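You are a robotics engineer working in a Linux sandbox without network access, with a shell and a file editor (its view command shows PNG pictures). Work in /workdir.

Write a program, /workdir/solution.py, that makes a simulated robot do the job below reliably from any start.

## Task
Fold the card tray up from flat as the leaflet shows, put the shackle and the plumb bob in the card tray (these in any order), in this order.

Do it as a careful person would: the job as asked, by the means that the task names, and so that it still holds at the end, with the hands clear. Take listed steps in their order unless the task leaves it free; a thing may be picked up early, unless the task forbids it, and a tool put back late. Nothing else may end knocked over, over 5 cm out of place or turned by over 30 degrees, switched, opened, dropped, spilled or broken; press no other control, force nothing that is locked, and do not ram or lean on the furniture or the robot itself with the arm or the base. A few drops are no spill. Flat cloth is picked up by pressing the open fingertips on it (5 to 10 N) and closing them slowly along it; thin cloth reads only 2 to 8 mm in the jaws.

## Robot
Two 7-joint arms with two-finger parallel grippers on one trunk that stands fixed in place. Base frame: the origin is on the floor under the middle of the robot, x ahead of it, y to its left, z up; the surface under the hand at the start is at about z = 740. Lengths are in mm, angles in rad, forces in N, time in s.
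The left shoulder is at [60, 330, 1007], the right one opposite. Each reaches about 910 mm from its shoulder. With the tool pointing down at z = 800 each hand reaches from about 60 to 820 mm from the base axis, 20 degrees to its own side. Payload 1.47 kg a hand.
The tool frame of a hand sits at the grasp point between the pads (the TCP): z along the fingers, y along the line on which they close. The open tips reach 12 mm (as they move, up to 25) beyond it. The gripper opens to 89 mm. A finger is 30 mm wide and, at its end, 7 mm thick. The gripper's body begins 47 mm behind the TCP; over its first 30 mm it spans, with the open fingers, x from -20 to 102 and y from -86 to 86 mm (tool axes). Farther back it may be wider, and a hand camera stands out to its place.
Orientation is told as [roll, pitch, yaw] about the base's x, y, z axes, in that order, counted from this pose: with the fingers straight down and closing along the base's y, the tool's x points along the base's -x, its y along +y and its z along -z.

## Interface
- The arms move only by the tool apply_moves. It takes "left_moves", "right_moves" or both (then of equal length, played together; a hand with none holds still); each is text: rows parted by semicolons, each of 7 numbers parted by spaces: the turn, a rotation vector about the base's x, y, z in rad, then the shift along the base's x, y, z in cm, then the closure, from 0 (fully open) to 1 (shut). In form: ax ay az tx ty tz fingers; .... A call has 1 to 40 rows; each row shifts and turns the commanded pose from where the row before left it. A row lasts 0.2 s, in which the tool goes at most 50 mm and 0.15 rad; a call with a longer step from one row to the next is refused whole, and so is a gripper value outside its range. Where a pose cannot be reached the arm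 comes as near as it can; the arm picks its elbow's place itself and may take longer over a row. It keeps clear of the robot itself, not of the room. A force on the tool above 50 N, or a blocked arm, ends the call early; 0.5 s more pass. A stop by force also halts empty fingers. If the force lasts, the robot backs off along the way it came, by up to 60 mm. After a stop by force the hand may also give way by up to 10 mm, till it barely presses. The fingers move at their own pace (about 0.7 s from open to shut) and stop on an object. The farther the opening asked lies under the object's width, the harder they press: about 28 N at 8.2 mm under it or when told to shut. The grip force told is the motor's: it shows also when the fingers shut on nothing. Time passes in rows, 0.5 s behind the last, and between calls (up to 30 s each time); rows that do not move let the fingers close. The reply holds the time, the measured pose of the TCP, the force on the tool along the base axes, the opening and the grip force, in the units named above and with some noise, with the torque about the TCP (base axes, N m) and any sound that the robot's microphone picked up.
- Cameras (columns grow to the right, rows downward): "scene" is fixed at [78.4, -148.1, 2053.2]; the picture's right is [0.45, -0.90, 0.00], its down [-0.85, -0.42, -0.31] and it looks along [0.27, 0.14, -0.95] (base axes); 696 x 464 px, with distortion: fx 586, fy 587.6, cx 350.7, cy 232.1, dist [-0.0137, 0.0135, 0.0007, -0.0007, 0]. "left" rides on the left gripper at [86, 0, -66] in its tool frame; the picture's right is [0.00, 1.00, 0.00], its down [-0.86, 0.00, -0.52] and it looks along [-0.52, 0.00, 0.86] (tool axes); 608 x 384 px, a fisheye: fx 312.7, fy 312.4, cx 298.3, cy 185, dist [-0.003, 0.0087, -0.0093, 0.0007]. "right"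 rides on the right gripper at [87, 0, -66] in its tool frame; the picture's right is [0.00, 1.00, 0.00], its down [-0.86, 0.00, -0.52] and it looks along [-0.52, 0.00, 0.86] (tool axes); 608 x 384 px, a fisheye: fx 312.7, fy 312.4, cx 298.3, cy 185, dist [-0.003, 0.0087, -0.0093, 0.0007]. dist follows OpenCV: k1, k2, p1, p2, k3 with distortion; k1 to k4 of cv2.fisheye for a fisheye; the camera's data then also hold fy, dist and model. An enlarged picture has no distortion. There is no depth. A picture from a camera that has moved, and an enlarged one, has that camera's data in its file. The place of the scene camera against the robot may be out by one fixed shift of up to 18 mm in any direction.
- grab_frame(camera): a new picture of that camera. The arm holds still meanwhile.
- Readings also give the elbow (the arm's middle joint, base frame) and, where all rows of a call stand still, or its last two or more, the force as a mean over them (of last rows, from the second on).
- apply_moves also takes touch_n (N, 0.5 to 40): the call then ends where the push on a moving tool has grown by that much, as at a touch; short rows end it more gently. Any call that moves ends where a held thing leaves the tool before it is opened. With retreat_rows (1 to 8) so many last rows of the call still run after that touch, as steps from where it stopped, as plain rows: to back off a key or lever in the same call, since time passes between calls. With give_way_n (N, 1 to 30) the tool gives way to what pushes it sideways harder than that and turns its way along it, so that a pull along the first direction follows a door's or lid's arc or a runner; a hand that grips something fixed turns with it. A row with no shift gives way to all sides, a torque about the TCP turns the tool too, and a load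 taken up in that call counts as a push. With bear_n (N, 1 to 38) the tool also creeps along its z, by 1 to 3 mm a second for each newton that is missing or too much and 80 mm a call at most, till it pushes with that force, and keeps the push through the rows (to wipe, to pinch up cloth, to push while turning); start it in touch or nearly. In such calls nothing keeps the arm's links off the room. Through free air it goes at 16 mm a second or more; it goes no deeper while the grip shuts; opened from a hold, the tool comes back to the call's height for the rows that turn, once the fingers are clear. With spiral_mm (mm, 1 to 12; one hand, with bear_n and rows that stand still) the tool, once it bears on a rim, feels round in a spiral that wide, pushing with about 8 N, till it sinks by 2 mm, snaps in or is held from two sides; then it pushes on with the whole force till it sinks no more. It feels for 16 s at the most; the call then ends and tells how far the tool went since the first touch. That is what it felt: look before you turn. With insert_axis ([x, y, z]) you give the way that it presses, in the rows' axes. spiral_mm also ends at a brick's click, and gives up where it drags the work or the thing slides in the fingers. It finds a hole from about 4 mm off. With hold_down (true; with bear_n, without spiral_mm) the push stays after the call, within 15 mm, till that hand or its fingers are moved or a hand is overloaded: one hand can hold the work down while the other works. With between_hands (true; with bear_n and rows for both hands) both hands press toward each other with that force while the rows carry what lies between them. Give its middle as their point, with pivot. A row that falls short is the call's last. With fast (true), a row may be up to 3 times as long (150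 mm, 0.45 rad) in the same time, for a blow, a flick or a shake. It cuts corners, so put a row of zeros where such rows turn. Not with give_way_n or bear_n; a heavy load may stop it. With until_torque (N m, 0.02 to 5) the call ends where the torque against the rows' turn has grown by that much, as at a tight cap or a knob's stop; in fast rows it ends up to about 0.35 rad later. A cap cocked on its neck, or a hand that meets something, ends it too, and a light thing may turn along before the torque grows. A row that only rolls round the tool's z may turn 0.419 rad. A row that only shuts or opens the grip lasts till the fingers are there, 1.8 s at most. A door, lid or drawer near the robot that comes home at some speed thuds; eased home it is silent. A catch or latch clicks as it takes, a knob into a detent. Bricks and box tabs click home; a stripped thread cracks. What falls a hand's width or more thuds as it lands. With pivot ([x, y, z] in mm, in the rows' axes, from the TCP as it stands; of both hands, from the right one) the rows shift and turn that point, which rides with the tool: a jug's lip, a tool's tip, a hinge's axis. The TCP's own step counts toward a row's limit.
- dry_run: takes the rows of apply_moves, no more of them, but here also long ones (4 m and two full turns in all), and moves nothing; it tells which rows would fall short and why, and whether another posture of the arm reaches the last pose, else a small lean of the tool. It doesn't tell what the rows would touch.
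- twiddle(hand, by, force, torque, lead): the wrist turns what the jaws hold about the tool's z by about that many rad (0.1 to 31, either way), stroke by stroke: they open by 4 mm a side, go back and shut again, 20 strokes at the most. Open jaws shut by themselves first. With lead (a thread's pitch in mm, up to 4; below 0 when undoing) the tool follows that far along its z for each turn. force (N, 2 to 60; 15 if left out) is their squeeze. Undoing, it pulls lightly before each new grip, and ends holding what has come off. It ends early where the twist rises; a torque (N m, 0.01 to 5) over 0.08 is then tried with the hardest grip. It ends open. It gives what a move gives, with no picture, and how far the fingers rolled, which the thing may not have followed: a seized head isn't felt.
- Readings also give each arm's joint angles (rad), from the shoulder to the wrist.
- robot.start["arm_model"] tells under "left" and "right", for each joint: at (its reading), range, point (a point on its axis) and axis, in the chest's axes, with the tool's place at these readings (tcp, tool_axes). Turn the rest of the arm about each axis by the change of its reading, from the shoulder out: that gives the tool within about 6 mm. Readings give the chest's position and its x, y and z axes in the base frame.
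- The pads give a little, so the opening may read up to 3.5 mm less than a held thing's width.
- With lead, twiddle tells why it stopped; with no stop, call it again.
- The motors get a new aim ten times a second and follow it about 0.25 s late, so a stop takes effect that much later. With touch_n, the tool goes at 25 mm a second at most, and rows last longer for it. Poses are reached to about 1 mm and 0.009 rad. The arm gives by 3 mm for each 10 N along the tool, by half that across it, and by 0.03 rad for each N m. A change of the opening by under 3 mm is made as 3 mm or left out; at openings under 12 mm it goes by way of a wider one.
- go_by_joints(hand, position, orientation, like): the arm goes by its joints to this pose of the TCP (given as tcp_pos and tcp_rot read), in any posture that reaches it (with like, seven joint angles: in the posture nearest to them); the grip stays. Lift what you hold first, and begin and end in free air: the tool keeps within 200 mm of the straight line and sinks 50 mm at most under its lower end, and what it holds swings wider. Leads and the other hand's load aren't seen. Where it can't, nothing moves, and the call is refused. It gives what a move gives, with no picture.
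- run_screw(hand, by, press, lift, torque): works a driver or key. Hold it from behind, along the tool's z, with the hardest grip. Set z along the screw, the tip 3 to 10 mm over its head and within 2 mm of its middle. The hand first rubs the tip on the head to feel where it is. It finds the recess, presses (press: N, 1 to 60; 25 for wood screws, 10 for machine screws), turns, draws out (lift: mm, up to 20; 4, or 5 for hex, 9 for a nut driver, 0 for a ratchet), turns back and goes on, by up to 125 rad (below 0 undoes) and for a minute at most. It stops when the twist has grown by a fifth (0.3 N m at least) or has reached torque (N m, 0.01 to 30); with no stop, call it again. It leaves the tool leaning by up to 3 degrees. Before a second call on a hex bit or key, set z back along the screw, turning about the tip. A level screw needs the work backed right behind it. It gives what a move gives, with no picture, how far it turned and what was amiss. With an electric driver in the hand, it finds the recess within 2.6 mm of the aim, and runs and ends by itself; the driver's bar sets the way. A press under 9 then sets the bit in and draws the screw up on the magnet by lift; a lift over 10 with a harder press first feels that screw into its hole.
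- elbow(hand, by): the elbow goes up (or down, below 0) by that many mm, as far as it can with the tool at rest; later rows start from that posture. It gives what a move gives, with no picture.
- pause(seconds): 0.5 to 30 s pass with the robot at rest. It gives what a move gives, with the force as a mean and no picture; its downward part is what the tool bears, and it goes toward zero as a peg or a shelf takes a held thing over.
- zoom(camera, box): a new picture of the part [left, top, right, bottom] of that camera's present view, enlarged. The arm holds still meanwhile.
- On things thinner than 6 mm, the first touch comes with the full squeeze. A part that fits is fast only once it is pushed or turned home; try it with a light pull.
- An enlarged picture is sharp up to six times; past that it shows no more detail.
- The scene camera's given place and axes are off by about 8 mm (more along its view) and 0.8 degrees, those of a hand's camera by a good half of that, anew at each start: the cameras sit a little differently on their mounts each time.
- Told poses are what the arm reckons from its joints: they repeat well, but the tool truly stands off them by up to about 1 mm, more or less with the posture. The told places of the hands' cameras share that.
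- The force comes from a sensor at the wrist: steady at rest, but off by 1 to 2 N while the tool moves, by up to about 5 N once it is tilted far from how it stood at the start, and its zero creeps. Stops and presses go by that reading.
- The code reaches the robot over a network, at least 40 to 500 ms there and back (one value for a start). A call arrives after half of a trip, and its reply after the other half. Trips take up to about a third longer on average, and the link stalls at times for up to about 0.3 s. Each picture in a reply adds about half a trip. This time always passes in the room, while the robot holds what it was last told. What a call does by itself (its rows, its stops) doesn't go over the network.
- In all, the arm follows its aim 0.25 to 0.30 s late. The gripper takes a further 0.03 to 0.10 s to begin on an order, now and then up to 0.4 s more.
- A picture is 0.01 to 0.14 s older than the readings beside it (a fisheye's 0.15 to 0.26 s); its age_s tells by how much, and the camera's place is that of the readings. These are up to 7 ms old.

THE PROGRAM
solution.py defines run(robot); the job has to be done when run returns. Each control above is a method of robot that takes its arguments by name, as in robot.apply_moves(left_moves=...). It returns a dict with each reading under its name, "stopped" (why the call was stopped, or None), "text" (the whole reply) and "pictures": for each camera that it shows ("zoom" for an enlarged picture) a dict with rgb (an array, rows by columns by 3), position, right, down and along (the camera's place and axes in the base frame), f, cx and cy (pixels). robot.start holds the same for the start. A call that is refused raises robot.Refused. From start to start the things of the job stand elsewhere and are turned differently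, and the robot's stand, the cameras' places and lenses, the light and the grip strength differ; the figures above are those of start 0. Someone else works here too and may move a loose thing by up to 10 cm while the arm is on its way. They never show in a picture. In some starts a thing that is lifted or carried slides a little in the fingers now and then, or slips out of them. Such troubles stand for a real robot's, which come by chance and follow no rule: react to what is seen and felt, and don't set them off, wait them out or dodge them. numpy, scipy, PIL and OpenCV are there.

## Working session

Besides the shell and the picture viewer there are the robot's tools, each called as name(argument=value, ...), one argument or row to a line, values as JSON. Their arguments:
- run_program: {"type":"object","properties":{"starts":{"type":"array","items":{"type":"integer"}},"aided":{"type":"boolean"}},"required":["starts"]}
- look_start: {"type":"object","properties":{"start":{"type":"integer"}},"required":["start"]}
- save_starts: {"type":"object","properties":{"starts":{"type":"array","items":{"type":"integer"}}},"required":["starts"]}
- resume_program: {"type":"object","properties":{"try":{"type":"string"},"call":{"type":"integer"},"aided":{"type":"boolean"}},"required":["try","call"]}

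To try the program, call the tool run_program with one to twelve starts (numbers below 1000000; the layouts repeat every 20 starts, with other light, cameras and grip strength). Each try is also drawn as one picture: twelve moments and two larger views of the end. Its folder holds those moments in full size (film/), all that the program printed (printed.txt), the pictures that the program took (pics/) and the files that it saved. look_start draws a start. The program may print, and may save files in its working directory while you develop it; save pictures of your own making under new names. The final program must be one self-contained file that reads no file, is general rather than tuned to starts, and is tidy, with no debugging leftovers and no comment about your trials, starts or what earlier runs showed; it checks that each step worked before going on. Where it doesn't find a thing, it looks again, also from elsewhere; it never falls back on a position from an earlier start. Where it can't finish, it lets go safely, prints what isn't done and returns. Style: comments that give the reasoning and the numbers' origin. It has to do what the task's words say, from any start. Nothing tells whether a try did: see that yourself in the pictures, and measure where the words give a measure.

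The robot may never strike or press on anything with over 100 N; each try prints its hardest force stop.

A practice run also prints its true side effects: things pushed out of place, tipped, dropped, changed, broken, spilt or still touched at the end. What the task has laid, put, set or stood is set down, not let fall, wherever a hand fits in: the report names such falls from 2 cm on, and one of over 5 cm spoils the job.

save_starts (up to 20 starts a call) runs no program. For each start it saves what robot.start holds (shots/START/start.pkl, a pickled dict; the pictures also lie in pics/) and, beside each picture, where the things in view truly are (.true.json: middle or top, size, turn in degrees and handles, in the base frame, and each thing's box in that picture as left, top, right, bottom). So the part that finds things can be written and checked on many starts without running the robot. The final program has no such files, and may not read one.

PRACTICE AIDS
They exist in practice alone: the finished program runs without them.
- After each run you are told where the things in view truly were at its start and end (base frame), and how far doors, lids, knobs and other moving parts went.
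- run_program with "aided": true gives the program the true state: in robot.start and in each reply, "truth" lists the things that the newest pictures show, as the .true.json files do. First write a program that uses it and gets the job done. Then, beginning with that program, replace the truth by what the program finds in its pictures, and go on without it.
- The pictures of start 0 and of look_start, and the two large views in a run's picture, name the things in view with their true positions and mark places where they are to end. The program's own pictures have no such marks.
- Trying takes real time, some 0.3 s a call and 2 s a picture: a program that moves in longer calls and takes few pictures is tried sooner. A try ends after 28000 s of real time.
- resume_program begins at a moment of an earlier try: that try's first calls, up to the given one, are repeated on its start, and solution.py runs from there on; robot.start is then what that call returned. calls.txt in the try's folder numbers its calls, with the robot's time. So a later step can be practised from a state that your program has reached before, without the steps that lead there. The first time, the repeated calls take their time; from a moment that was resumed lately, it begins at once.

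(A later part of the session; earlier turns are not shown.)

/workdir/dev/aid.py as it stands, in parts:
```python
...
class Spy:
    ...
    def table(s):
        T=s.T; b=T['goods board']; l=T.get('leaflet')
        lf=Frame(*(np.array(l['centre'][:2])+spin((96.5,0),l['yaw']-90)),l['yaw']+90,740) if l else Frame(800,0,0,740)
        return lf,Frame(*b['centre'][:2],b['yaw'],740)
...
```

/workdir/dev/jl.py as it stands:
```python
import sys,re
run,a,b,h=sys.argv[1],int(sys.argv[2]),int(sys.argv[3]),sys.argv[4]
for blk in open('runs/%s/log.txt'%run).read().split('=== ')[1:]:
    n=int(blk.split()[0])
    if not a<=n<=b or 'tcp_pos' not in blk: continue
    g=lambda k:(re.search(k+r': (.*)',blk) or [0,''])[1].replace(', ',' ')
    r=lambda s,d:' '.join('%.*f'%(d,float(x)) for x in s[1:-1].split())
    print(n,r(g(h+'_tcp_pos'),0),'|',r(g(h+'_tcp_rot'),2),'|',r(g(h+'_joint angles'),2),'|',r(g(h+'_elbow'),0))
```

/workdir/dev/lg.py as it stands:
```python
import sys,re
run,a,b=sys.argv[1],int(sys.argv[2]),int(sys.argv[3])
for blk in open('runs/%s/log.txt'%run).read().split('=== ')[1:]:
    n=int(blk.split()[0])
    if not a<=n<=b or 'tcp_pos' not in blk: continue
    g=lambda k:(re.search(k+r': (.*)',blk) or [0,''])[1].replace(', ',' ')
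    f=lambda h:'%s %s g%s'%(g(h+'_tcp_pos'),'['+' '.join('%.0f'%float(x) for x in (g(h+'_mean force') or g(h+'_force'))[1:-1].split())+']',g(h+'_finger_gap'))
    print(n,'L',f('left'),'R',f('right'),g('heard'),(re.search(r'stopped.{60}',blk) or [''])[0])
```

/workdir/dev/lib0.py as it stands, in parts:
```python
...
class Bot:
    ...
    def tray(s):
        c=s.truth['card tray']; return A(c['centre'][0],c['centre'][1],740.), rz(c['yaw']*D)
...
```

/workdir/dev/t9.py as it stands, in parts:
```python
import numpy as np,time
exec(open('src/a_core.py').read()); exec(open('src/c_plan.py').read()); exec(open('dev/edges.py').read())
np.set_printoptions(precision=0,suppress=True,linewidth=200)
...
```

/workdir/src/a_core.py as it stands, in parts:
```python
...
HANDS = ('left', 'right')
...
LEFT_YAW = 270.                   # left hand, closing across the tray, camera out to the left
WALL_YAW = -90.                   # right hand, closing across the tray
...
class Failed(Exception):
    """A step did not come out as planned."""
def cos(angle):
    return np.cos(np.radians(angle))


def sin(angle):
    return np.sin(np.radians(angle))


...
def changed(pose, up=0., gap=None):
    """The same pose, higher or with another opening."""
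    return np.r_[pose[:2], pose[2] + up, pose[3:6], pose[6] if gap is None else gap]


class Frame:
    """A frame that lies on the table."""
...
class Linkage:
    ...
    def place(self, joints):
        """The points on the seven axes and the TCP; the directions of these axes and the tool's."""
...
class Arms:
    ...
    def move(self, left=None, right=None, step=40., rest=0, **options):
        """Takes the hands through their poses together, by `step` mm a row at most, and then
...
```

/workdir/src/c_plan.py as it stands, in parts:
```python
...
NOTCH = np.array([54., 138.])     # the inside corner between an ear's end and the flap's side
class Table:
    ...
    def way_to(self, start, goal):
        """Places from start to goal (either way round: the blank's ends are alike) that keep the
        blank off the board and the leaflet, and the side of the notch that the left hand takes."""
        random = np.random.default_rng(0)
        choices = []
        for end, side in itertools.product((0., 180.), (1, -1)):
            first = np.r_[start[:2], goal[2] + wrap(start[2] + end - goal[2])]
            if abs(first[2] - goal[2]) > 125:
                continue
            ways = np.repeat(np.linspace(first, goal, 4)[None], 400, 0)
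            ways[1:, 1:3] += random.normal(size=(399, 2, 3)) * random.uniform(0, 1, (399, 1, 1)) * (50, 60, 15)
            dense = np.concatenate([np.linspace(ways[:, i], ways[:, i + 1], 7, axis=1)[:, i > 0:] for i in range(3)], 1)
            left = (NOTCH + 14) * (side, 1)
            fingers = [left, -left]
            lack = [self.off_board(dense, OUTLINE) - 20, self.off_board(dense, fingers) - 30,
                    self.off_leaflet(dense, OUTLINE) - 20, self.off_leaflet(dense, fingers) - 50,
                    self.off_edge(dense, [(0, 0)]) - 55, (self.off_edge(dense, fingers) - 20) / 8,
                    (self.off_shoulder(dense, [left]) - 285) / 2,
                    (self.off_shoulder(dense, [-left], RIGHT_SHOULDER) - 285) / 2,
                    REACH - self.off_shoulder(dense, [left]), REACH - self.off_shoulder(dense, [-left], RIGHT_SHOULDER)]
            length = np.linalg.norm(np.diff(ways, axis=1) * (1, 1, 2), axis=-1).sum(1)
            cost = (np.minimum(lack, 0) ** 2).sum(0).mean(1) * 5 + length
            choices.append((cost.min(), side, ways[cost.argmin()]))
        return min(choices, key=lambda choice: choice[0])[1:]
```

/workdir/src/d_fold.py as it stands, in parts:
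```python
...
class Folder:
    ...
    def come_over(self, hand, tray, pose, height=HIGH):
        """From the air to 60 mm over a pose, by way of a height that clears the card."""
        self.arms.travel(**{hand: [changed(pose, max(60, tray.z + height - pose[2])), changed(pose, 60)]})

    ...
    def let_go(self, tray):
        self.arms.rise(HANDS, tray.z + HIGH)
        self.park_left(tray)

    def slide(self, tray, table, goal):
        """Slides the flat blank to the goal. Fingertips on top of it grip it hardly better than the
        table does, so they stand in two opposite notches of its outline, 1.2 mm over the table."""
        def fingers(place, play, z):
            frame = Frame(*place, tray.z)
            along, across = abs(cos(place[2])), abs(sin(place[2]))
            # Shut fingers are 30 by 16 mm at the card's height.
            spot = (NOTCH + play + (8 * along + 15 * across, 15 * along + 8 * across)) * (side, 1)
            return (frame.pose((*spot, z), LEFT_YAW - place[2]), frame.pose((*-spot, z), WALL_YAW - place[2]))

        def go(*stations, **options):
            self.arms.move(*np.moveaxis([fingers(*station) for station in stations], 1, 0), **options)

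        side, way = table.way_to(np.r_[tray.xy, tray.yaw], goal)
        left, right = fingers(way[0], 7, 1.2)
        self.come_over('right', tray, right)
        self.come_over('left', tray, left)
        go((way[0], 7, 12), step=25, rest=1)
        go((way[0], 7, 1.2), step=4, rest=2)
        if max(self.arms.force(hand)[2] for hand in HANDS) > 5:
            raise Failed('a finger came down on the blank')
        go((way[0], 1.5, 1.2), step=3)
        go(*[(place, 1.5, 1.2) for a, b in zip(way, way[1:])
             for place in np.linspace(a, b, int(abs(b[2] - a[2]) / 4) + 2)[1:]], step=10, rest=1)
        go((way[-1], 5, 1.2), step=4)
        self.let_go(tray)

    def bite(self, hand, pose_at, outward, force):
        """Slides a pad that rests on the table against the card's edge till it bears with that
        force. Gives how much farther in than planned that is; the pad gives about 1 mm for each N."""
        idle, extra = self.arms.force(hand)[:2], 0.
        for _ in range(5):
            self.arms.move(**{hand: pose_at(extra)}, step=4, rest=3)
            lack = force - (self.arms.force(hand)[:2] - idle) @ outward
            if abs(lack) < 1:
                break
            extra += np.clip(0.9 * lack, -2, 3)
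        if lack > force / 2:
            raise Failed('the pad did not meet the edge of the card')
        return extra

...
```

```bash
cd /workdir; python3 - <<'E'
p='src/c_plan.py'; s=open(p).read()
s=s.replace("""            if abs(first[2] - goal[2]) > 125:
                continue
""","""            # In a wide turn the fingers have to push on the flaps' sides: they slip past an ear.
            if abs(goal[2] - first[2]) > 135 or side * (goal[2] - first[2]) < -5:
                continue
""")
s=s.replace("* (50, 60, 15)\n","* (50, 60, 12)\n            ways[:, 1:3, 2] = np.sort(ways[:, 1:3, 2].clip(*sorted((first[2], goal[2]))) * side) * side\n")
open(p,'w').write(s)
p='src/d_fold.py'; s=open(p).read()
a=s.index("    def slide("); b=s.index("    def bite(")
s=s[:a]+'''    def slide(self, tray, table, goal):
        """Slides the flat blank to the goal. Fingertips on top of it grip it hardly better than the
        table does, so they stand on the table in two opposite notches of its outline."""
        def finger(hand, place, play, z):
            along, across = abs(cos(place[2])), abs(sin(place[2]))
            # Shut fingers are 30 by 16 mm at the card's height.
            spot = (NOTCH + play + (8 * along + 15 * across, 15 * along + 8 * across)) * (side, 1)
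            spot, yaw = (spot, LEFT_YAW) if hand == 'left' else (-spot, WALL_YAW)
            return Frame(*place, tray.z).pose((*spot, z), yaw - place[2])

        def sliding(hand, place, play):
            pose = finger(hand, place, play, floor[hand])
            return changed(pose, -0.6 if pose[0] > table.edge + 15 else 0.6)    # not to catch the table's edge

        arms = self.arms
        side, way = table.way_to(np.r_[tray.xy, tray.yaw], goal)
        for hand in HANDS[::-1]:
            self.come_over(hand, tray, finger(hand, way[0], 7, 0))
        arms.move(*[finger(hand, way[0], 7, 8) for hand in HANDS], step=25, rest=1)
        floor = {}
        for hand in HANDS:
            pose = finger(hand, way[0], 7, 0)
            floor[hand] = arms.aim[hand][2] - pose[2] if arms.move(**{hand: changed(pose, -4)}, step=3, touch_n=3) else 0.
            if floor[hand] > 1.5:
                raise Failed('a finger came down on the blank')
            arms.move(**{hand: changed(pose, floor[hand] + 0.5)})
        places = [way[0]] + [place for a, b in zip(way, way[1:]) for place in np.linspace(a, b, 9)[1:]]
        arms.move(*[sliding(hand, way[0], 1.2) for hand in HANDS], step=3)
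        arms.move(*[[sliding(hand, place, 1.2) for place in places] for hand in HANDS], step=10, rest=1)
        arms.move(*[sliding(hand, way[-1], 5) for hand in HANDS], step=4)
        self.let_go(tray)

'''+s[b:]
open(p,'w').write(s)
p='dev/r.py'; s=open(p).read()
s=s.replace("'slid')\n","'slid')\n    if np.abs(np.r_[tray.xy,tray.yaw]-goal).max()>7: raise Failed('slide')\n")
open(p,'w').write(s)
E
python3 dev/t9.py;  ./mk src/a_core.py src/c_plan.py src/d_fold.py src/e_load.py dev/aid.py dev/edges.py dev/r.py
```

```text
3 [505. 145.   4.] 12.0 11.0 [485. 150.   4.] 13.0 1 [572.  41. -20. 550.  76. -12. 527. 110.  -4. 505. 145.   4.] sh 503.0 edge 43.0 lf 92.0 0.6s
4 [380. 155.   4.] 12.0 12.0 [390. 155.   0.] 13.0 1 [434. 123.   4. 399. 168.   4. 400. 151.   4. 380. 155.   4.] sh 378.0 edge 123.0 lf 63.0 0.7s
5 [440. 165.   4.] 36.0 11.0 [440. 165.   4.] 11.0 1 [394. 151. -94. 410. 156. -61. 425. 160. -29. 440. 165.   4.] sh 437.0 edge 24.0 lf 72.0 0.6s
6 [395. 175.   0.] 24.0 10.0 [395. 175.   0.] 10.0 1 [354. -24. -19. 380.  89.  -2. 384. 136.  -1. 395. 175.   0.] sh 396.0 edge 35.0 lf 128.0 0.5s
7 [440. 150.   4.] 77.0 44.0 [440. 150.   4.] 44.0 -1 [437. 122.  83. 451. 111.  58. 458. 129.  29. 440. 150.   4.] sh 283.0 edge 3.0 lf 164.0 0.6s
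11 [330. 165.   8.] 10.0 -40.0 [310. 210.  -4.] 10.0 1 [329. 248. -25. 329. 221. -14. 330. 193.  -3. 330. 165.   8.] sh 316.0 edge 8.0 lf 100.0 0.6s
12 [380. 195.   4.] 9.0 11.0 [405. 200.   4.] 11.0 -1 [402. 146.  41. 419. 166.  22. 402. 257.   4. 380. 195.   4.] sh 222.0 edge 101.0 lf 45.0 0.6s
16 [365. 225.  16.] 10.0 5.0 [370. 225.   0.] 10.0 1 [415. 184. -50. 351. 213. -17. 361. 207.   2. 365. 225.  16.] sh 334.0 edge 37.0 lf 28.0 0.7s
1 [440. 165.   4.] 22.0 13.0 [440. 165.   4.] 13.0 1 [ 533.  151. -121.  523.  151.  -82.  490.  165.  -38.  440.  165.    4.] sh 437.0 edge 12.0 lf 97.0 0.7s
```

run_program(
  starts=[5,11,16,7],
  aided=true,
)

```text
start 5: the program ran to its end; ended at 869 s after 355 calls; force stops 0; side effects: none; picture: runs/045_start5/film.png
truly, at the start (base frame, mm): card tray middle [394.0, 151.0, 741.0], turned 176.0 degrees; shackle middle [430.0, -142.0, 759.0], turned -87.0 degrees; card tray inside top [393.0, 147.0, 743.0], turned 176.0 degrees; plumb bob middle [321.0, -148.0, 761.0], turned -7.0 degrees; card tray left front ear middle [508.0, 222.0, 741.0], turned to -0.0 degrees (shut 90.0, open 0.0); goods board middle [376.0, -145.0, 744.0], turned -87.0 degrees; card tray front wall middle [399.0, 232.0, 741.0], turned to -0.0 degrees (shut 90.0, open 0.0); card tray left outer wall middle [506.0, 143.0, 741.0], turned to 0.0 degrees (shut 90.0, open 0.0); card tray left wall top middle [533.0, 141.0, 741.0], turned to -0.0 degrees (shut 90.0, open 0.0); card tray left inner wall middle [560.0, 139.0, 741.0], turned to -0.0 degrees (shut 90.0, open 0.0); card tray left back ear middle [497.0, 64.0, 741.0], turned to 0.0 degrees (shut 90.0, open 0.0); card tray back wall middle [388.0, 71.0,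 741.0], turned to -0.0 degrees (shut 90.0, open 0.0); card tray right front ear middle [290.0, 238.0, 741.0], turned to -0.0 degrees (shut 90.0, open 0.0); card tray right outer wall middle [281.0, 159.0, 741.0], turned to -0.0 degrees (shut 90.0, open 0.0); leaflet middle [745.0, 163.0, 873.0], turned -87.0 degrees; card tray right wall top middle [254.0, 161.0, 741.0], turned to -0.0 degrees (shut 90.0, open 0.0)
truly, at the end (base frame, mm): card tray middle [441.0, 163.0, 741.0], turned 94.0 degrees; shackle middle [441.0, 138.0, 752.0], turned -85.0 degrees; card tray inside top [437.0, 163.0, 743.0], turned 94.0 degrees; plumb bob middle [441.0, 202.0, 755.0], turned 4.0 degrees; card tray left wall top middle [447.0, 78.0, 789.0], turned to 92.4 degrees (shut 90.0, open 0.0); card tray left front ear middle [479.0, 80.0, 764.0], turned to 89.5 degrees (shut 90.0, open 0.0); card tray left outer wall middle [447.0, 75.0, 766.0], turned to 89.4 degrees (shut 90.0, open 0.0); card tray left inner wall middle [446.0, 82.0, 766.0], turned to 86.7 degrees (shut 90.0, open 0.0); card tray left back ear middle [414.0, 76.0, 764.0], turned to 89.5 degrees (shut 90.0, open 0.0); card tray front wall middle [497.0, 167.0, 766.0], turned to 89.4 degrees (shut 90.0, open 0.0); card tray back wall middle [384.0, 159.0, 766.0], turned to 89.4 degrees (shut 90.0, open 0.0); card tray right wall top middle [434.0, 248.0, 789.0], turned to 91.3 degrees (shut 90.0, open 0.0); card tray right inner wall middle [435.0, 244.0, 766.0], turned to 87.8 degrees (shut 90.0, open 0.0); card tray right front ear middle [467.0, 250.0, 764.0], turned to 89.5 degrees (shut 90.0, open 0.0); card tray right outer wall middle [434.0, 251.0, 766.0], turned to 89.4 degrees (shut 90.0, open 0.0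); card tray right back ear middle [402.0, 246.0, 764.0], turned to 89.5 degrees (shut 90.0, open 0.0)
truly, parts that move: card tray left front ear turns from 90 (shut) to 0 (open) degrees: -0 at the start, -75.9 to 155.9 on the way, 89.5 at the end; card tray front wall turns from 90 (shut) to 0 (open) degrees: -0 at the start, -0 to 159.8 on the way, 89.4 at the end; card tray left outer wall turns from 90 (shut) to 0 (open) degrees: 0 at the start, -0.1 to 91.3 on the way, 89.4 at the end; card tray left wall top turns from 90 (shut) to 0 (open) degrees: -0 at the start, -0 to 95.8 on the way, 92.4 at the end; card tray left inner wall turns from 90 (shut) to 0 (open) degrees: -0 at the start, -0 to 102 on the way, 86.7 at the end; card tray left back ear turns from 90 (shut) to 0 (open) degrees: 0 at the start, -76.1 to 156 on the way, 89.5 at the end; card tray back wall turns from 90 (shut) to 0 (open) degrees: -0 at the start, -0.3 to 159.7 on the way, 89.4 at the end; card tray right front ear turns from 90 (shut) to 0 (open) degrees: -0 at the start, -75.9 to 159.5 on the way, 89.5 at the end
20 seen @394,151/86 W-0,-0 elb-344
goal [440. 165.   4.] 36.0 11.0 leaflet [648.6 157.9]
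37 slid @441,162/3 W-0,0
62 near @439,164/3 W-0,23
80 far @441,165/2 W21,28
99 farup @440,165/2 W96,28 R:-43,0;0,-0,0 L:-43,0;0,-0,0
118 nearup @441,166/2 W96,96 R:-43,-43;0,-0,0 L:-43,-43;0,-0,0
139 ears @442,166/3 W89,88 R:88,90;0,0,0 L:-43,-43;0,-0,0 J6>0.1 elb-294
171 flap @444,166/3 W89,88 R:88,90;47,16,26 L:-43,-43;0,-0,0 elb-314
181 ridge 11N @444,166/3 W88,87 R:88,90;51,38,26 L:-43,-43;1,-0,-0 elb-327
195 latch 1 @445,164/2 W88,88 R:90,90;89,81,98 L:-43,-43;1,-0,-0 elb-344
207 end @445,164/2 W88,88 R:90,90;89,93,86 L:-43,-43;1,-0,-0
221 turned @439,164/4 W88,88 R:-43,-43;1,-0,-0 L:90,90;89,91,88
243 ears @439,164/4 W88,89 R:87,87;1,-0,-0 L:90,90;89,91,88 J6>0.2
274 flap @440,164/4 W88,89 R:87,87;47,10,30 L:90,90;89,91,88 elb-293
284 ridge 11N @440,165/4 W89,89 R:87,87;51,33,31 L:90,90;89,91,88 elb-302
304 latch 1 @440,163/4 W89,89 R:90,90;90,80,99 L:90,90;89,91,88 elb-309
317 end @441,163/4 W89,89 R:90,90;89,92,87 L:90,90;89,91,88
336 put gap 43.2 sank -0.1 @441,163/4 W89,89 R:90,90;89,92,87 L:90,90;89,91,88 elb-316
[ -1.8 -24.9] 752.0
355 put gap 27.6 sank 1.0 @441,163/4 W89,89 R:90,90;89,92,87 L:90,90;89,91,88 elb-315
[ 2.8 38.9] 755.0

start 11: the program ran to its end; ended at 427 s after 187 calls; force stops 0; side effects: card tray is still touched; picture: runs/045_start11/film.png
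truly, at the start (base frame, mm): card tray middle [329.0, 248.0, 741.0], turned -115.0 degrees; shackle middle [445.0, -151.0, 759.0], turned -43.0 degrees; card tray inside top [333.0, 246.0, 743.0], turned -115.0 degrees; plumb bob middle [371.0, -232.0, 761.0], turned 37.0 degrees; card tray back wall middle [403.0, 214.0, 741.0], turned to -0.0 degrees (shut 90.0, open 0.0); leaflet middle [637.0, 274.0, 873.0], turned -103.0 degrees; goods board middle [409.0, -191.0, 744.0], turned -43.0 degrees; card tray left back ear middle [448.0, 313.0, 741.0], turned to 0.0 degrees (shut 90.0, open 0.0); card tray right back ear middle [355.0, 115.0, 741.0], turned to -0.0 degrees (shut 90.0, open 0.0); card tray left outer wall middle [377.0, 350.0, 741.0], turned to 0.0 degrees (shut 90.0, open 0.0); card tray right outer wall middle [282.0, 146.0, 741.0], turned to 0.0 degrees (shut 90.0, open 0.0); card tray left wall top middle [389.0, 374.0, 741.0], turned to -0.0 degrees (shut 90.0, open 0.0); card tray front wall middle [256.0, 282.0, 741.0], turned to -0.0 degrees (shut 90.0, open 0.0); card tray right wall top middle [270.0, 121.0, 741.0], turned to -0.0 degrees (shut 90.0, open 0.0); card tray left inner wall middle [400.0, 399.0, 741.0], turned to -0.0 degrees (shut 90.0, open 0.0); card tray left front ear middle [304.0, 380.0, 741.0], turned to -0.0 degrees (shut 90.0, open 0.0)
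truly, at the end (base frame, mm): card tray middle [311.0, 210.0, 741.0], turned -94.0 degrees; shackle middle [445.0, -151.0, 759.0], turned -43.0 degrees; card tray inside top [315.0, 210.0, 743.0], turned -94.0 degrees; plumb bob middle [371.0, -232.0, 761.0], turned 37.0 degrees; card tray left outer wall middle [318.0, 323.0, 742.0], turned to 0.0 degrees (shut 90.0, open 0.0); card tray front wall middle [254.0, 214.0, 766.0], turned to 89.3 degrees (shut 90.0, open 0.0); card tray back wall middle [368.0, 207.0, 766.0], turned to 87.5 degrees (shut 90.0, open 0.0); card tray right inner wall middle [303.0, 85.0, 806.0], turned to 26.4 degrees (shut 90.0, open 0.0); card tray left front ear middle [244.0, 318.0, 764.0], turned to -43.3 degrees (shut 90.0, open 0.0); card tray left back ear middle [392.0, 308.0, 763.0], turned to -43.2 degrees (shut 90.0, open 0.0); card tray left wall top middle [320.0, 350.0, 742.0], turned to -0.0 degrees (shut 90.0, open 0.0); card tray right wall top middle [303.0, 88.0, 780.0], turned to 14.6 degrees (shut 90.0, open 0.0); card tray left inner wall middle [322.0, 377.0, 742.0], turned to -0.0 degrees (shut 90.0, open 0.0); card tray right outer wall middle [304.0, 106.0, 759.0], turned to 46.7 degrees (shut 90.0, open 0.0); card tray right back ear middle [338.0, 123.0, 765.0], turned to 88.4 degrees (shut 90.0, open 0.0); card tray right front ear middle [273.0, 126.0, 765.0], turned to 86.9 degrees (shut 90.0, open 0.0)
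truly, parts that move: card tray back wall turns from 90 (shut) to 0 (open) degrees: -0 at the start, -0 to 159.9 on the way, 87.5 at the end; card tray left back ear turns from 90 (shut) to 0 (open) degrees: 0 at the start, -76.1 to 0.1 on the way, -43.2 at the end; card tray right back ear turns from 90 (shut) to 0 (open) degrees: -0 at the start, -76.1 to 158.7 on the way, 88.4 at the end; card tray left outer wall turns from 90 (shut) to 0 (open) degrees: 0 at the start, 0 to 2.2 on the way, 0 at the end; card tray right outer wall turns from 90 (shut) to 0 (open) degrees: 0 at the start, -0.1 to 90.5 on the way, 46.7 at the end; card tray left wall top turns from 90 (shut) to 0 (open) degrees: -0 at the start, -0 to -0 on the way, -0 at the end; card tray front wall turns from 90 (shut) to 0 (open) degrees: -0 at the start, -0 to 160 on the way, 89.3 at the end; card tray right wall top turns from 90 (shut) to 0 (open) degrees: -0 at the start, -0 to 34.3 on the way, 14.6 at the end
20 seen @329,248/-25 W-0,-0 elb-296
goal [330. 165.   8.] 10.0 -40.0 leaflet [543.  295.7]
36 slid @329,169/7 W0,0 J4<2.8 elb-308
59 near @328,170/6 W1,23
76 far @329,171/5 W22,29
95 farup @329,172/5 W96,29 R:-43,0;0,-0,0 L:-43,0;0,-0,0
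113 nearup @329,172/5 W96,96 R:-43,-43;0,-0,0 L:-43,-43;0,-0,0
125 shifted @311,210/-4 W90,96 R:-43,-43;0,-0,0 L:-43,-43;0,-0,0
148 ears @312,210/-4 W88,89 R:88,87;0,0,0 L:-43,-43;0,-0,-0 J6>-0.1 J4<3.0
180 flap @312,210/-4 W88,89 R:88,87;47,15,26 L:-43,-43;0,-0,-0 J6>0.0 J4<3.0 elb-293
187 FAILED stopped in row 6 (right hand): the arm was blocked (forearm on something outside); the commanded pose is now the measured one @311,210/-4 W88,89 R:88,87;47,15,26 L:-43,-43;0,-0,-0 J6>0.3 J4<3.0 elb-373

start 16: the program ran to its end; ended at 72 s after 36 calls; force stops 0; side effects: none; picture: runs/045_start16/film.png
truly, at the start (base frame, mm): card tray middle [415.0, 184.0, 741.0], turned 40.0 degrees; shackle middle [430.0, -184.0, 759.0], turned -155.0 degrees; card tray inside top [413.0, 188.0, 743.0], turned 40.0 degrees; plumb bob middle [384.0, -85.0, 761.0], turned -75.0 degrees; card tray back wall middle [363.0, 246.0, 741.0], turned to -0.0 degrees (shut 90.0, open 0.0); card tray front wall middle [467.0, 123.0, 741.0], turned to -0.0 degrees (shut 90.0, open 0.0); card tray right outer wall middle [501.0, 257.0, 741.0], turned to 0.0 degrees (shut 90.0, open 0.0); goods board middle [407.0, -135.0, 744.0], turned -155.0 degrees; leaflet middle [676.0, 98.0, 873.0], turned -101.0 degrees; card tray right back ear middle [448.0, 316.0, 741.0], turned to -0.0 degrees (shut 90.0, open 0.0); card tray left outer wall middle [329.0, 112.0, 741.0], turned to 0.0 degrees (shut 90.0, open 0.0); card tray right wall top middle [522.0, 275.0, 741.0], turned to -0.0 degrees (shut 90.0, open 0.0); card tray right front ear middle [550.0, 195.0, 741.0], turned to -0.0 degrees (shut 90.0, open 0.0); card tray left back ear middle [281.0, 174.0, 741.0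], turned to 0.0 degrees (shut 90.0, open 0.0); card tray left front ear middle [383.0, 53.0, 741.0], turned to -0.0 degrees (shut 90.0, open 0.0); card tray left wall top middle [309.0, 94.0, 741.0], turned to -0.0 degrees (shut 90.0, open 0.0)
truly, at the end (base frame, mm): card tray middle [402.0, 246.0, 742.0], turned 90.0 degrees; shackle middle [430.0, -184.0, 759.0], turned -155.0 degrees; card tray inside top [398.0, 246.0, 743.0], turned 90.0 degrees; plumb bob middle [384.0, -85.0, 761.0], turned -75.0 degrees; card tray left outer wall middle [402.0, 133.0, 742.0], turned to 0.0 degrees (shut 90.0, open 0.0); card tray left wall top middle [401.0, 106.0, 742.0], turned to -0.0 degrees (shut 90.0, open 0.0); card tray left inner wall middle [401.0, 79.0, 742.0], turned to -0.0 degrees (shut 90.0, open 0.0); card tray left back ear middle [322.0, 137.0, 742.0], turned to 0.0 degrees (shut 90.0, open 0.0); card tray left front ear middle [481.0, 136.0, 742.0], turned to 0.0 degrees (shut 90.0, open 0.0); card tray back wall middle [322.0, 246.0, 742.0], turned to 0.0 degrees (shut 90.0, open 0.0); card tray front wall middle [483.0, 245.0, 742.0], turned to 0.0 degrees (shut 90.0, open 0.0); card tray right inner wall middle [403.0, 412.0, 742.0], turned to 0.0 degrees (shut 90.0, open 0.0); card tray right wall top middle [403.0, 385.0, 742.0], turned to -0.0 degrees (shut 90.0, open 0.0); card tray right outer wall middle [403.0, 358.0, 742.0], turned to 0.0 degrees (shut 90.0, open 0.0); card tray right back ear middle [324.0, 356.0, 742.0], turned to 0.0 degrees (shut 90.0, open 0.0); card tray right front ear middle [482.0, 355.0, 742.0], turned to 0.0 degrees (shut 90.0, open 0.0)
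truly, parts that move: card tray back wall turns from 90 (shut) to 0 (open) degrees: -0 at the start, -0 to -0 on the way, 0 at the end; card tray front wall turns from 90 (shut) to 0 (open) degrees: -0 at the start, -0 to -0 on the way, 0 at the end; card tray right outer wall turns from 90 (shut) to 0 (open) degrees: 0 at the start, 0 to 0 on the way, 0 at the end; card tray right back ear turns from 90 (shut) to 0 (open) degrees: -0 at the start, -0 to -0 on the way, 0 at the end; card tray left outer wall turns from 90 (shut) to 0 (open) degrees: 0 at the start, 0 to 0 on the way, 0 at the end; card tray right wall top turns from 90 (shut) to 0 (open) degrees: -0 at the start, -0 to -0 on the way, -0 at the end; card tray right front ear turns from 90 (shut) to 0 (open) degrees: -0 at the start, -0 to -0 on the way, 0 at the end; card tray left back ear turns from 90 (shut) to 0 (open) degrees: 0 at the start, 0 to 0 on the way, 0 at the end
20 seen @415,184/-50 W-0,-0 elb-300
goal [365. 225.  16.] 10.0 5.0 leaflet [581.3 116.4]
36 slid @402,246/-0 W0,0
36 FAILED slide @402,246/-0 W0,0 J6>0.0

start 7: the program ran to its end; ended at 41 s after 21 calls; force stops 0; side effects: none; picture: runs/045_start7/film.png
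truly, at the start (base frame, mm): card tray middle [437.0, 122.0, 741.0], turned 173.0 degrees; shackle middle [510.0, -230.0, 759.0], turned -51.0 degrees; card tray inside top [436.0, 118.0, 743.0], turned 173.0 degrees; plumb bob middle [426.0, -299.0, 761.0], turned 29.0 degrees; card tray front wall middle [447.0, 202.0, 741.0], turned to -0.0 degrees (shut 90.0, open 0.0); goods board middle [469.0, -264.0, 744.0], turned -51.0 degrees; card tray right front ear middle [338.0, 214.0, 741.0], turned to -0.0 degrees (shut 90.0, open 0.0); card tray right outer wall middle [325.0, 136.0, 741.0], turned to -0.0 degrees (shut 90.0, open 0.0); card tray back wall middle [426.0, 42.0, 741.0], turned to -0.0 degrees (shut 90.0, open 0.0); card tray left front ear middle [555.0, 186.0, 741.0], turned to -0.0 degrees (shut 90.0, open 0.0); card tray left outer wall middle [548.0, 107.0, 741.0], turned to 0.0 degrees (shut 90.0, open 0.0); card tray right wall top middle [298.0, 139.0, 741.0], turned to -0.0 degrees (shut 90.0, open 0.0); card tray left wall top middle [575.0, 104.0, 741.0], turned to -0.0 degrees (shut 90.0, open 0.0); card tray right back ear middle [318.0, 57.0, 741.0], turned to -0.0 degrees (shut 90.0, open 0.0); card tray right inner wall middle [271.0, 143.0, 741.0], turned to -0.0 degrees (shut 90.0, open 0.0); card tray left back ear middle [535.0, 29.0, 741.0], turned to 0.0 degrees (shut 90.0, open 0.0)
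truly, at the end (base frame, mm): card tray middle [437.0, 122.0, 741.0], turned 173.0 degrees; shackle middle [510.0, -230.0, 759.0], turned -51.0 degrees; card tray inside top [436.0, 118.0, 743.0], turned 173.0 degrees; plumb bob middle [426.0, -299.0, 761.0], turned 29.0 degrees; card tray left front ear middle [555.0, 186.0, 741.0], turned to -0.0 degrees (shut 90.0, open 0.0); card tray left wall top middle [575.0, 104.0, 741.0], turned to -0.0 degrees (shut 90.0, open 0.0); card tray left outer wall middle [548.0, 107.0, 741.0], turned to 0.0 degrees (shut 90.0, open 0.0); card tray left inner wall middle [602.0, 100.0, 741.0], turned to -0.0 degrees (shut 90.0, open 0.0); card tray left back ear middle [535.0, 29.0, 741.0], turned to 0.0 degrees (shut 90.0, open 0.0); card tray front wall middle [447.0, 202.0, 741.0], turned to -0.0 degrees (shut 90.0, open 0.0); card tray back wall middle [426.0, 42.0, 741.0], turned to -0.0 degrees (shut 90.0, open 0.0); leaflet middle [804.0, 31.0, 873.0], turned -89.0 degrees; card tray right front ear middle [338.0, 214.0, 741.0], turned to -0.0 degrees (shut 90.0, open 0.0); card tray right outer wall middle [325.0, 136.0, 741.0], turned to -0.0 degrees (shut 90.0, open 0.0); card tray right back ear middle [318.0, 57.0, 741.0], turned to -0.0 degrees (shut 90.0, open 0.0); card tray right wall top middle [298.0, 139.0, 741.0], turned to -0.0 degrees (shut 90.0, open 0.0)
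truly, parts that move: card tray front wall turns from 90 (shut) to 0 (open) degrees: -0 at the start, -0 to -0 on the way, -0 at the end; card tray right front ear turns from 90 (shut) to 0 (open) degrees: -0 at the start, -0 to -0 on the way, -0 at the end; card tray right outer wall turns from 90 (shut) to 0 (open) degrees: -0 at the start, -0 to -0 on the way, -0 at the end; card tray back wall turns from 90 (shut) to 0 (open) degrees: -0 at the start, -0 to -0 on the way, -0 at the end; card tray left front ear turns from 90 (shut) to 0 (open) degrees: -0 at the start, -0 to -0 on the way, -0 at the end; card tray left outer wall turns from 90 (shut) to 0 (open) degrees: 0 at the start, 0 to 0 on the way, 0 at the end; card tray right wall top turns from 90 (shut) to 0 (open) degrees: -0 at the start, -0 to -0 on the way, -0 at the end; card tray left wall top turns from 90 (shut) to 0 (open) degrees: -0 at the start, -0 to -0 on the way, -0 at the end
20 seen @437,122/83 W-0,-0 elb-456
goal [440. 150.   4.] 77.0 44.0 leaflet [800.   0.]
21 FAILED right hand out of reach, approached as far as the arm can: row 12 (row 12: the arm is stretched; short by 16.0 mm and 0.122 rad) @437,122/83 W-0,-0
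```

```bash
cd /workdir; python3 dev/lg.py 045_start16 21 32 | cut -c1-130; python3 dev/lg.py 045_start5 27 32 | cut -c1-130;  python3 dev/jl.py 045_start11 178 187 right; python3 dev/jl.py 045_start5 172 197 right | awk 'NR%3==0'; python3 dev/jl.py 045_start7 21 21 right
```

```text
21 L [360.0 500.0 970.1] [-0 -0 0] g0.0 R [241.8 140.5 824.9] [-0 -0 -0] g0.0  
22 L [588.0 227.8 825.1] [0 -0 -0] g0.0 R [241.9 140.5 825.1] [0 -1 0] g0.0  
23 L [587.9 227.7 772.9] [0 -0 1] g0.0 R [242.5 139.8 772.1] [-0 -1 -0] g0.0  
24 L [587.4 228.2 766.2] [-0 -0 1] g0.0 R [242.6 139.8 772.4] [0 -0 0] g0.0  stopped in row 4 (left hand): the force on the tool c
25 L [588.8 228.1 767.4] [-0 -0 0] g0.0 R [242.6 139.8 772.4] [0 -0 0] g0.0  
26 L [588.7 228.6 767.2] [-0 0 0] g0.0 R [242.8 139.7 764.3] [0 -0 1] g0.0  stopped in row 4 (right hand): the force on the tool c
27 L [588.7 228.6 767.2] [-0 -0 0] g0.0 R [241.4 139.4 764.4] [0 -0 0] g0.0  
28 L [579.3 229.5 765.7] [-0 -0 1] g0.0 R [249.2 138.9 764.5] [-1 -1 3] g0.0  
29 L [386.4 393.5 767.3] [2 -2 7] g0.0 R [342.3 56.0 764.2] [-2 -1 5] g0.0  
30 L [387.4 397.0 767.4] [-2 -4 9] g0.0 R [340.6 51.7 764.4] [1 1 3] g0.0  
31 L [388.8 398.1 890.2] [-1 0 1] g0.0 R [339.5 51.6 889.8] [-0 -1 0] g0.0  
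32 L [360.5 484.1 970.4] [-1 0 1] g0.0 R [339.6 51.7 889.7] [0 -0 0] g0.0  
27 L [541.9 63.8 764.3] [0 0 0] g0.0 R [246.4 238.2 764.2] [0 -0 -1] g0.0  
28 L [537.0 69.1 764.3] [0 -0 1] g0.0 R [250.9 232.3 764.3] [-0 1 1] g0.0  
29 L [534.8 296.4 764.4] [1 -1 3] g0.0 R [328.1 28.3 764.0] [-2 1 3] g0.0  
30 L [493.1 324.1 764.4] [1 -1 3] g0.0 R [387.8 5.6 764.2] [-3 -1 4] g0.0  
31 L [496.1 327.3 764.3] [-1 -2 4] g0.0 R [385.1 2.2 764.3] [2 1 2] g0.0  
32 L [496.7 327.3 890.3] [-0 0 0] g0.0 R [383.3 2.6 890.2] [-0 -0 -0] g0.0  
179 344 110 935 | -0.00 0.00 3.14 | 0.04 0.39 1.08 1.87 -0.38 1.11 1.27 | 192 -278 1269
181 345 110 935 | -0.00 0.00 3.14 | 0.05 0.39 1.08 1.87 -0.38 1.11 1.27 | 192 -278 1269
182 345 110 935 | -0.00 0.00 3.14 | 0.05 0.39 1.08 1.87 -0.38 1.11 1.27 | 192 -278 1269
183 344 110 935 | -0.00 0.00 3.14 | 0.05 0.39 1.08 1.87 -0.38 1.11 1.27 | 192 -278 1269
184 344 110 935 | -0.00 0.00 3.14 | 0.05 0.39 1.08 1.87 -0.38 1.11 1.27 | 192 -278 1269
185 344 110 935 | -0.00 0.00 3.14 | 0.05 0.39 1.08 1.87 -0.38 1.11 1.27 | 192 -278 1269
186 344 110 935 | -0.00 0.00 3.14 | 0.05 0.39 1.08 1.87 -0.38 1.11 1.27 | 192 -278 1269
187 300 35 870 | -0.41 0.00 3.08 | -1.04 0.33 1.90 2.63 -0.20 0.29 1.07 | 143 -373 1290
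174 475 66 934 | -0.00 0.00 -3.14 | 0.23 0.45 0.65 1.64 -0.29 1.15 0.95 | 213 -262 1253
177 475 66 934 | -0.00 0.00 -3.14 | 0.23 0.45 0.65 1.64 -0.29 1.15 0.95 | 213 -262 1253
180 450 80 816 | -0.07 0.01 -3.10 | 0.44 0.51 0.39 1.88 -0.21 0.75 0.89 | 219 -233 1240
183 448 87 813 | -0.27 0.00 -3.10 | 0.33 0.48 0.46 2.00 -0.00 0.53 0.69 | 219 -250 1246
186 448 87 777 | -0.01 0.00 -3.10 | 0.56 0.60 0.28 1.82 -0.23 0.75 0.93 | 227 -207 1221
189 449 82 787 | 0.00 0.01 -3.09 | 0.56 0.57 0.28 1.83 -0.23 0.77 0.92 | 222 -211 1226
192 449 79 787 | 0.01 0.00 -3.10 | 0.56 0.57 0.28 1.83 -0.23 0.77 0.92 | 222 -212 1227
195 448 78 830 | 0.00 0.00 -3.09 | 0.54 0.49 0.30 1.82 -0.19 0.86 0.89 | 208 -223 1242
21 581 155 896 | 0.00 0.01 -1.81 | 0.67 1.19 0.38 0.41 -0.35 1.56 -0.51 | 275 -134 1071
```

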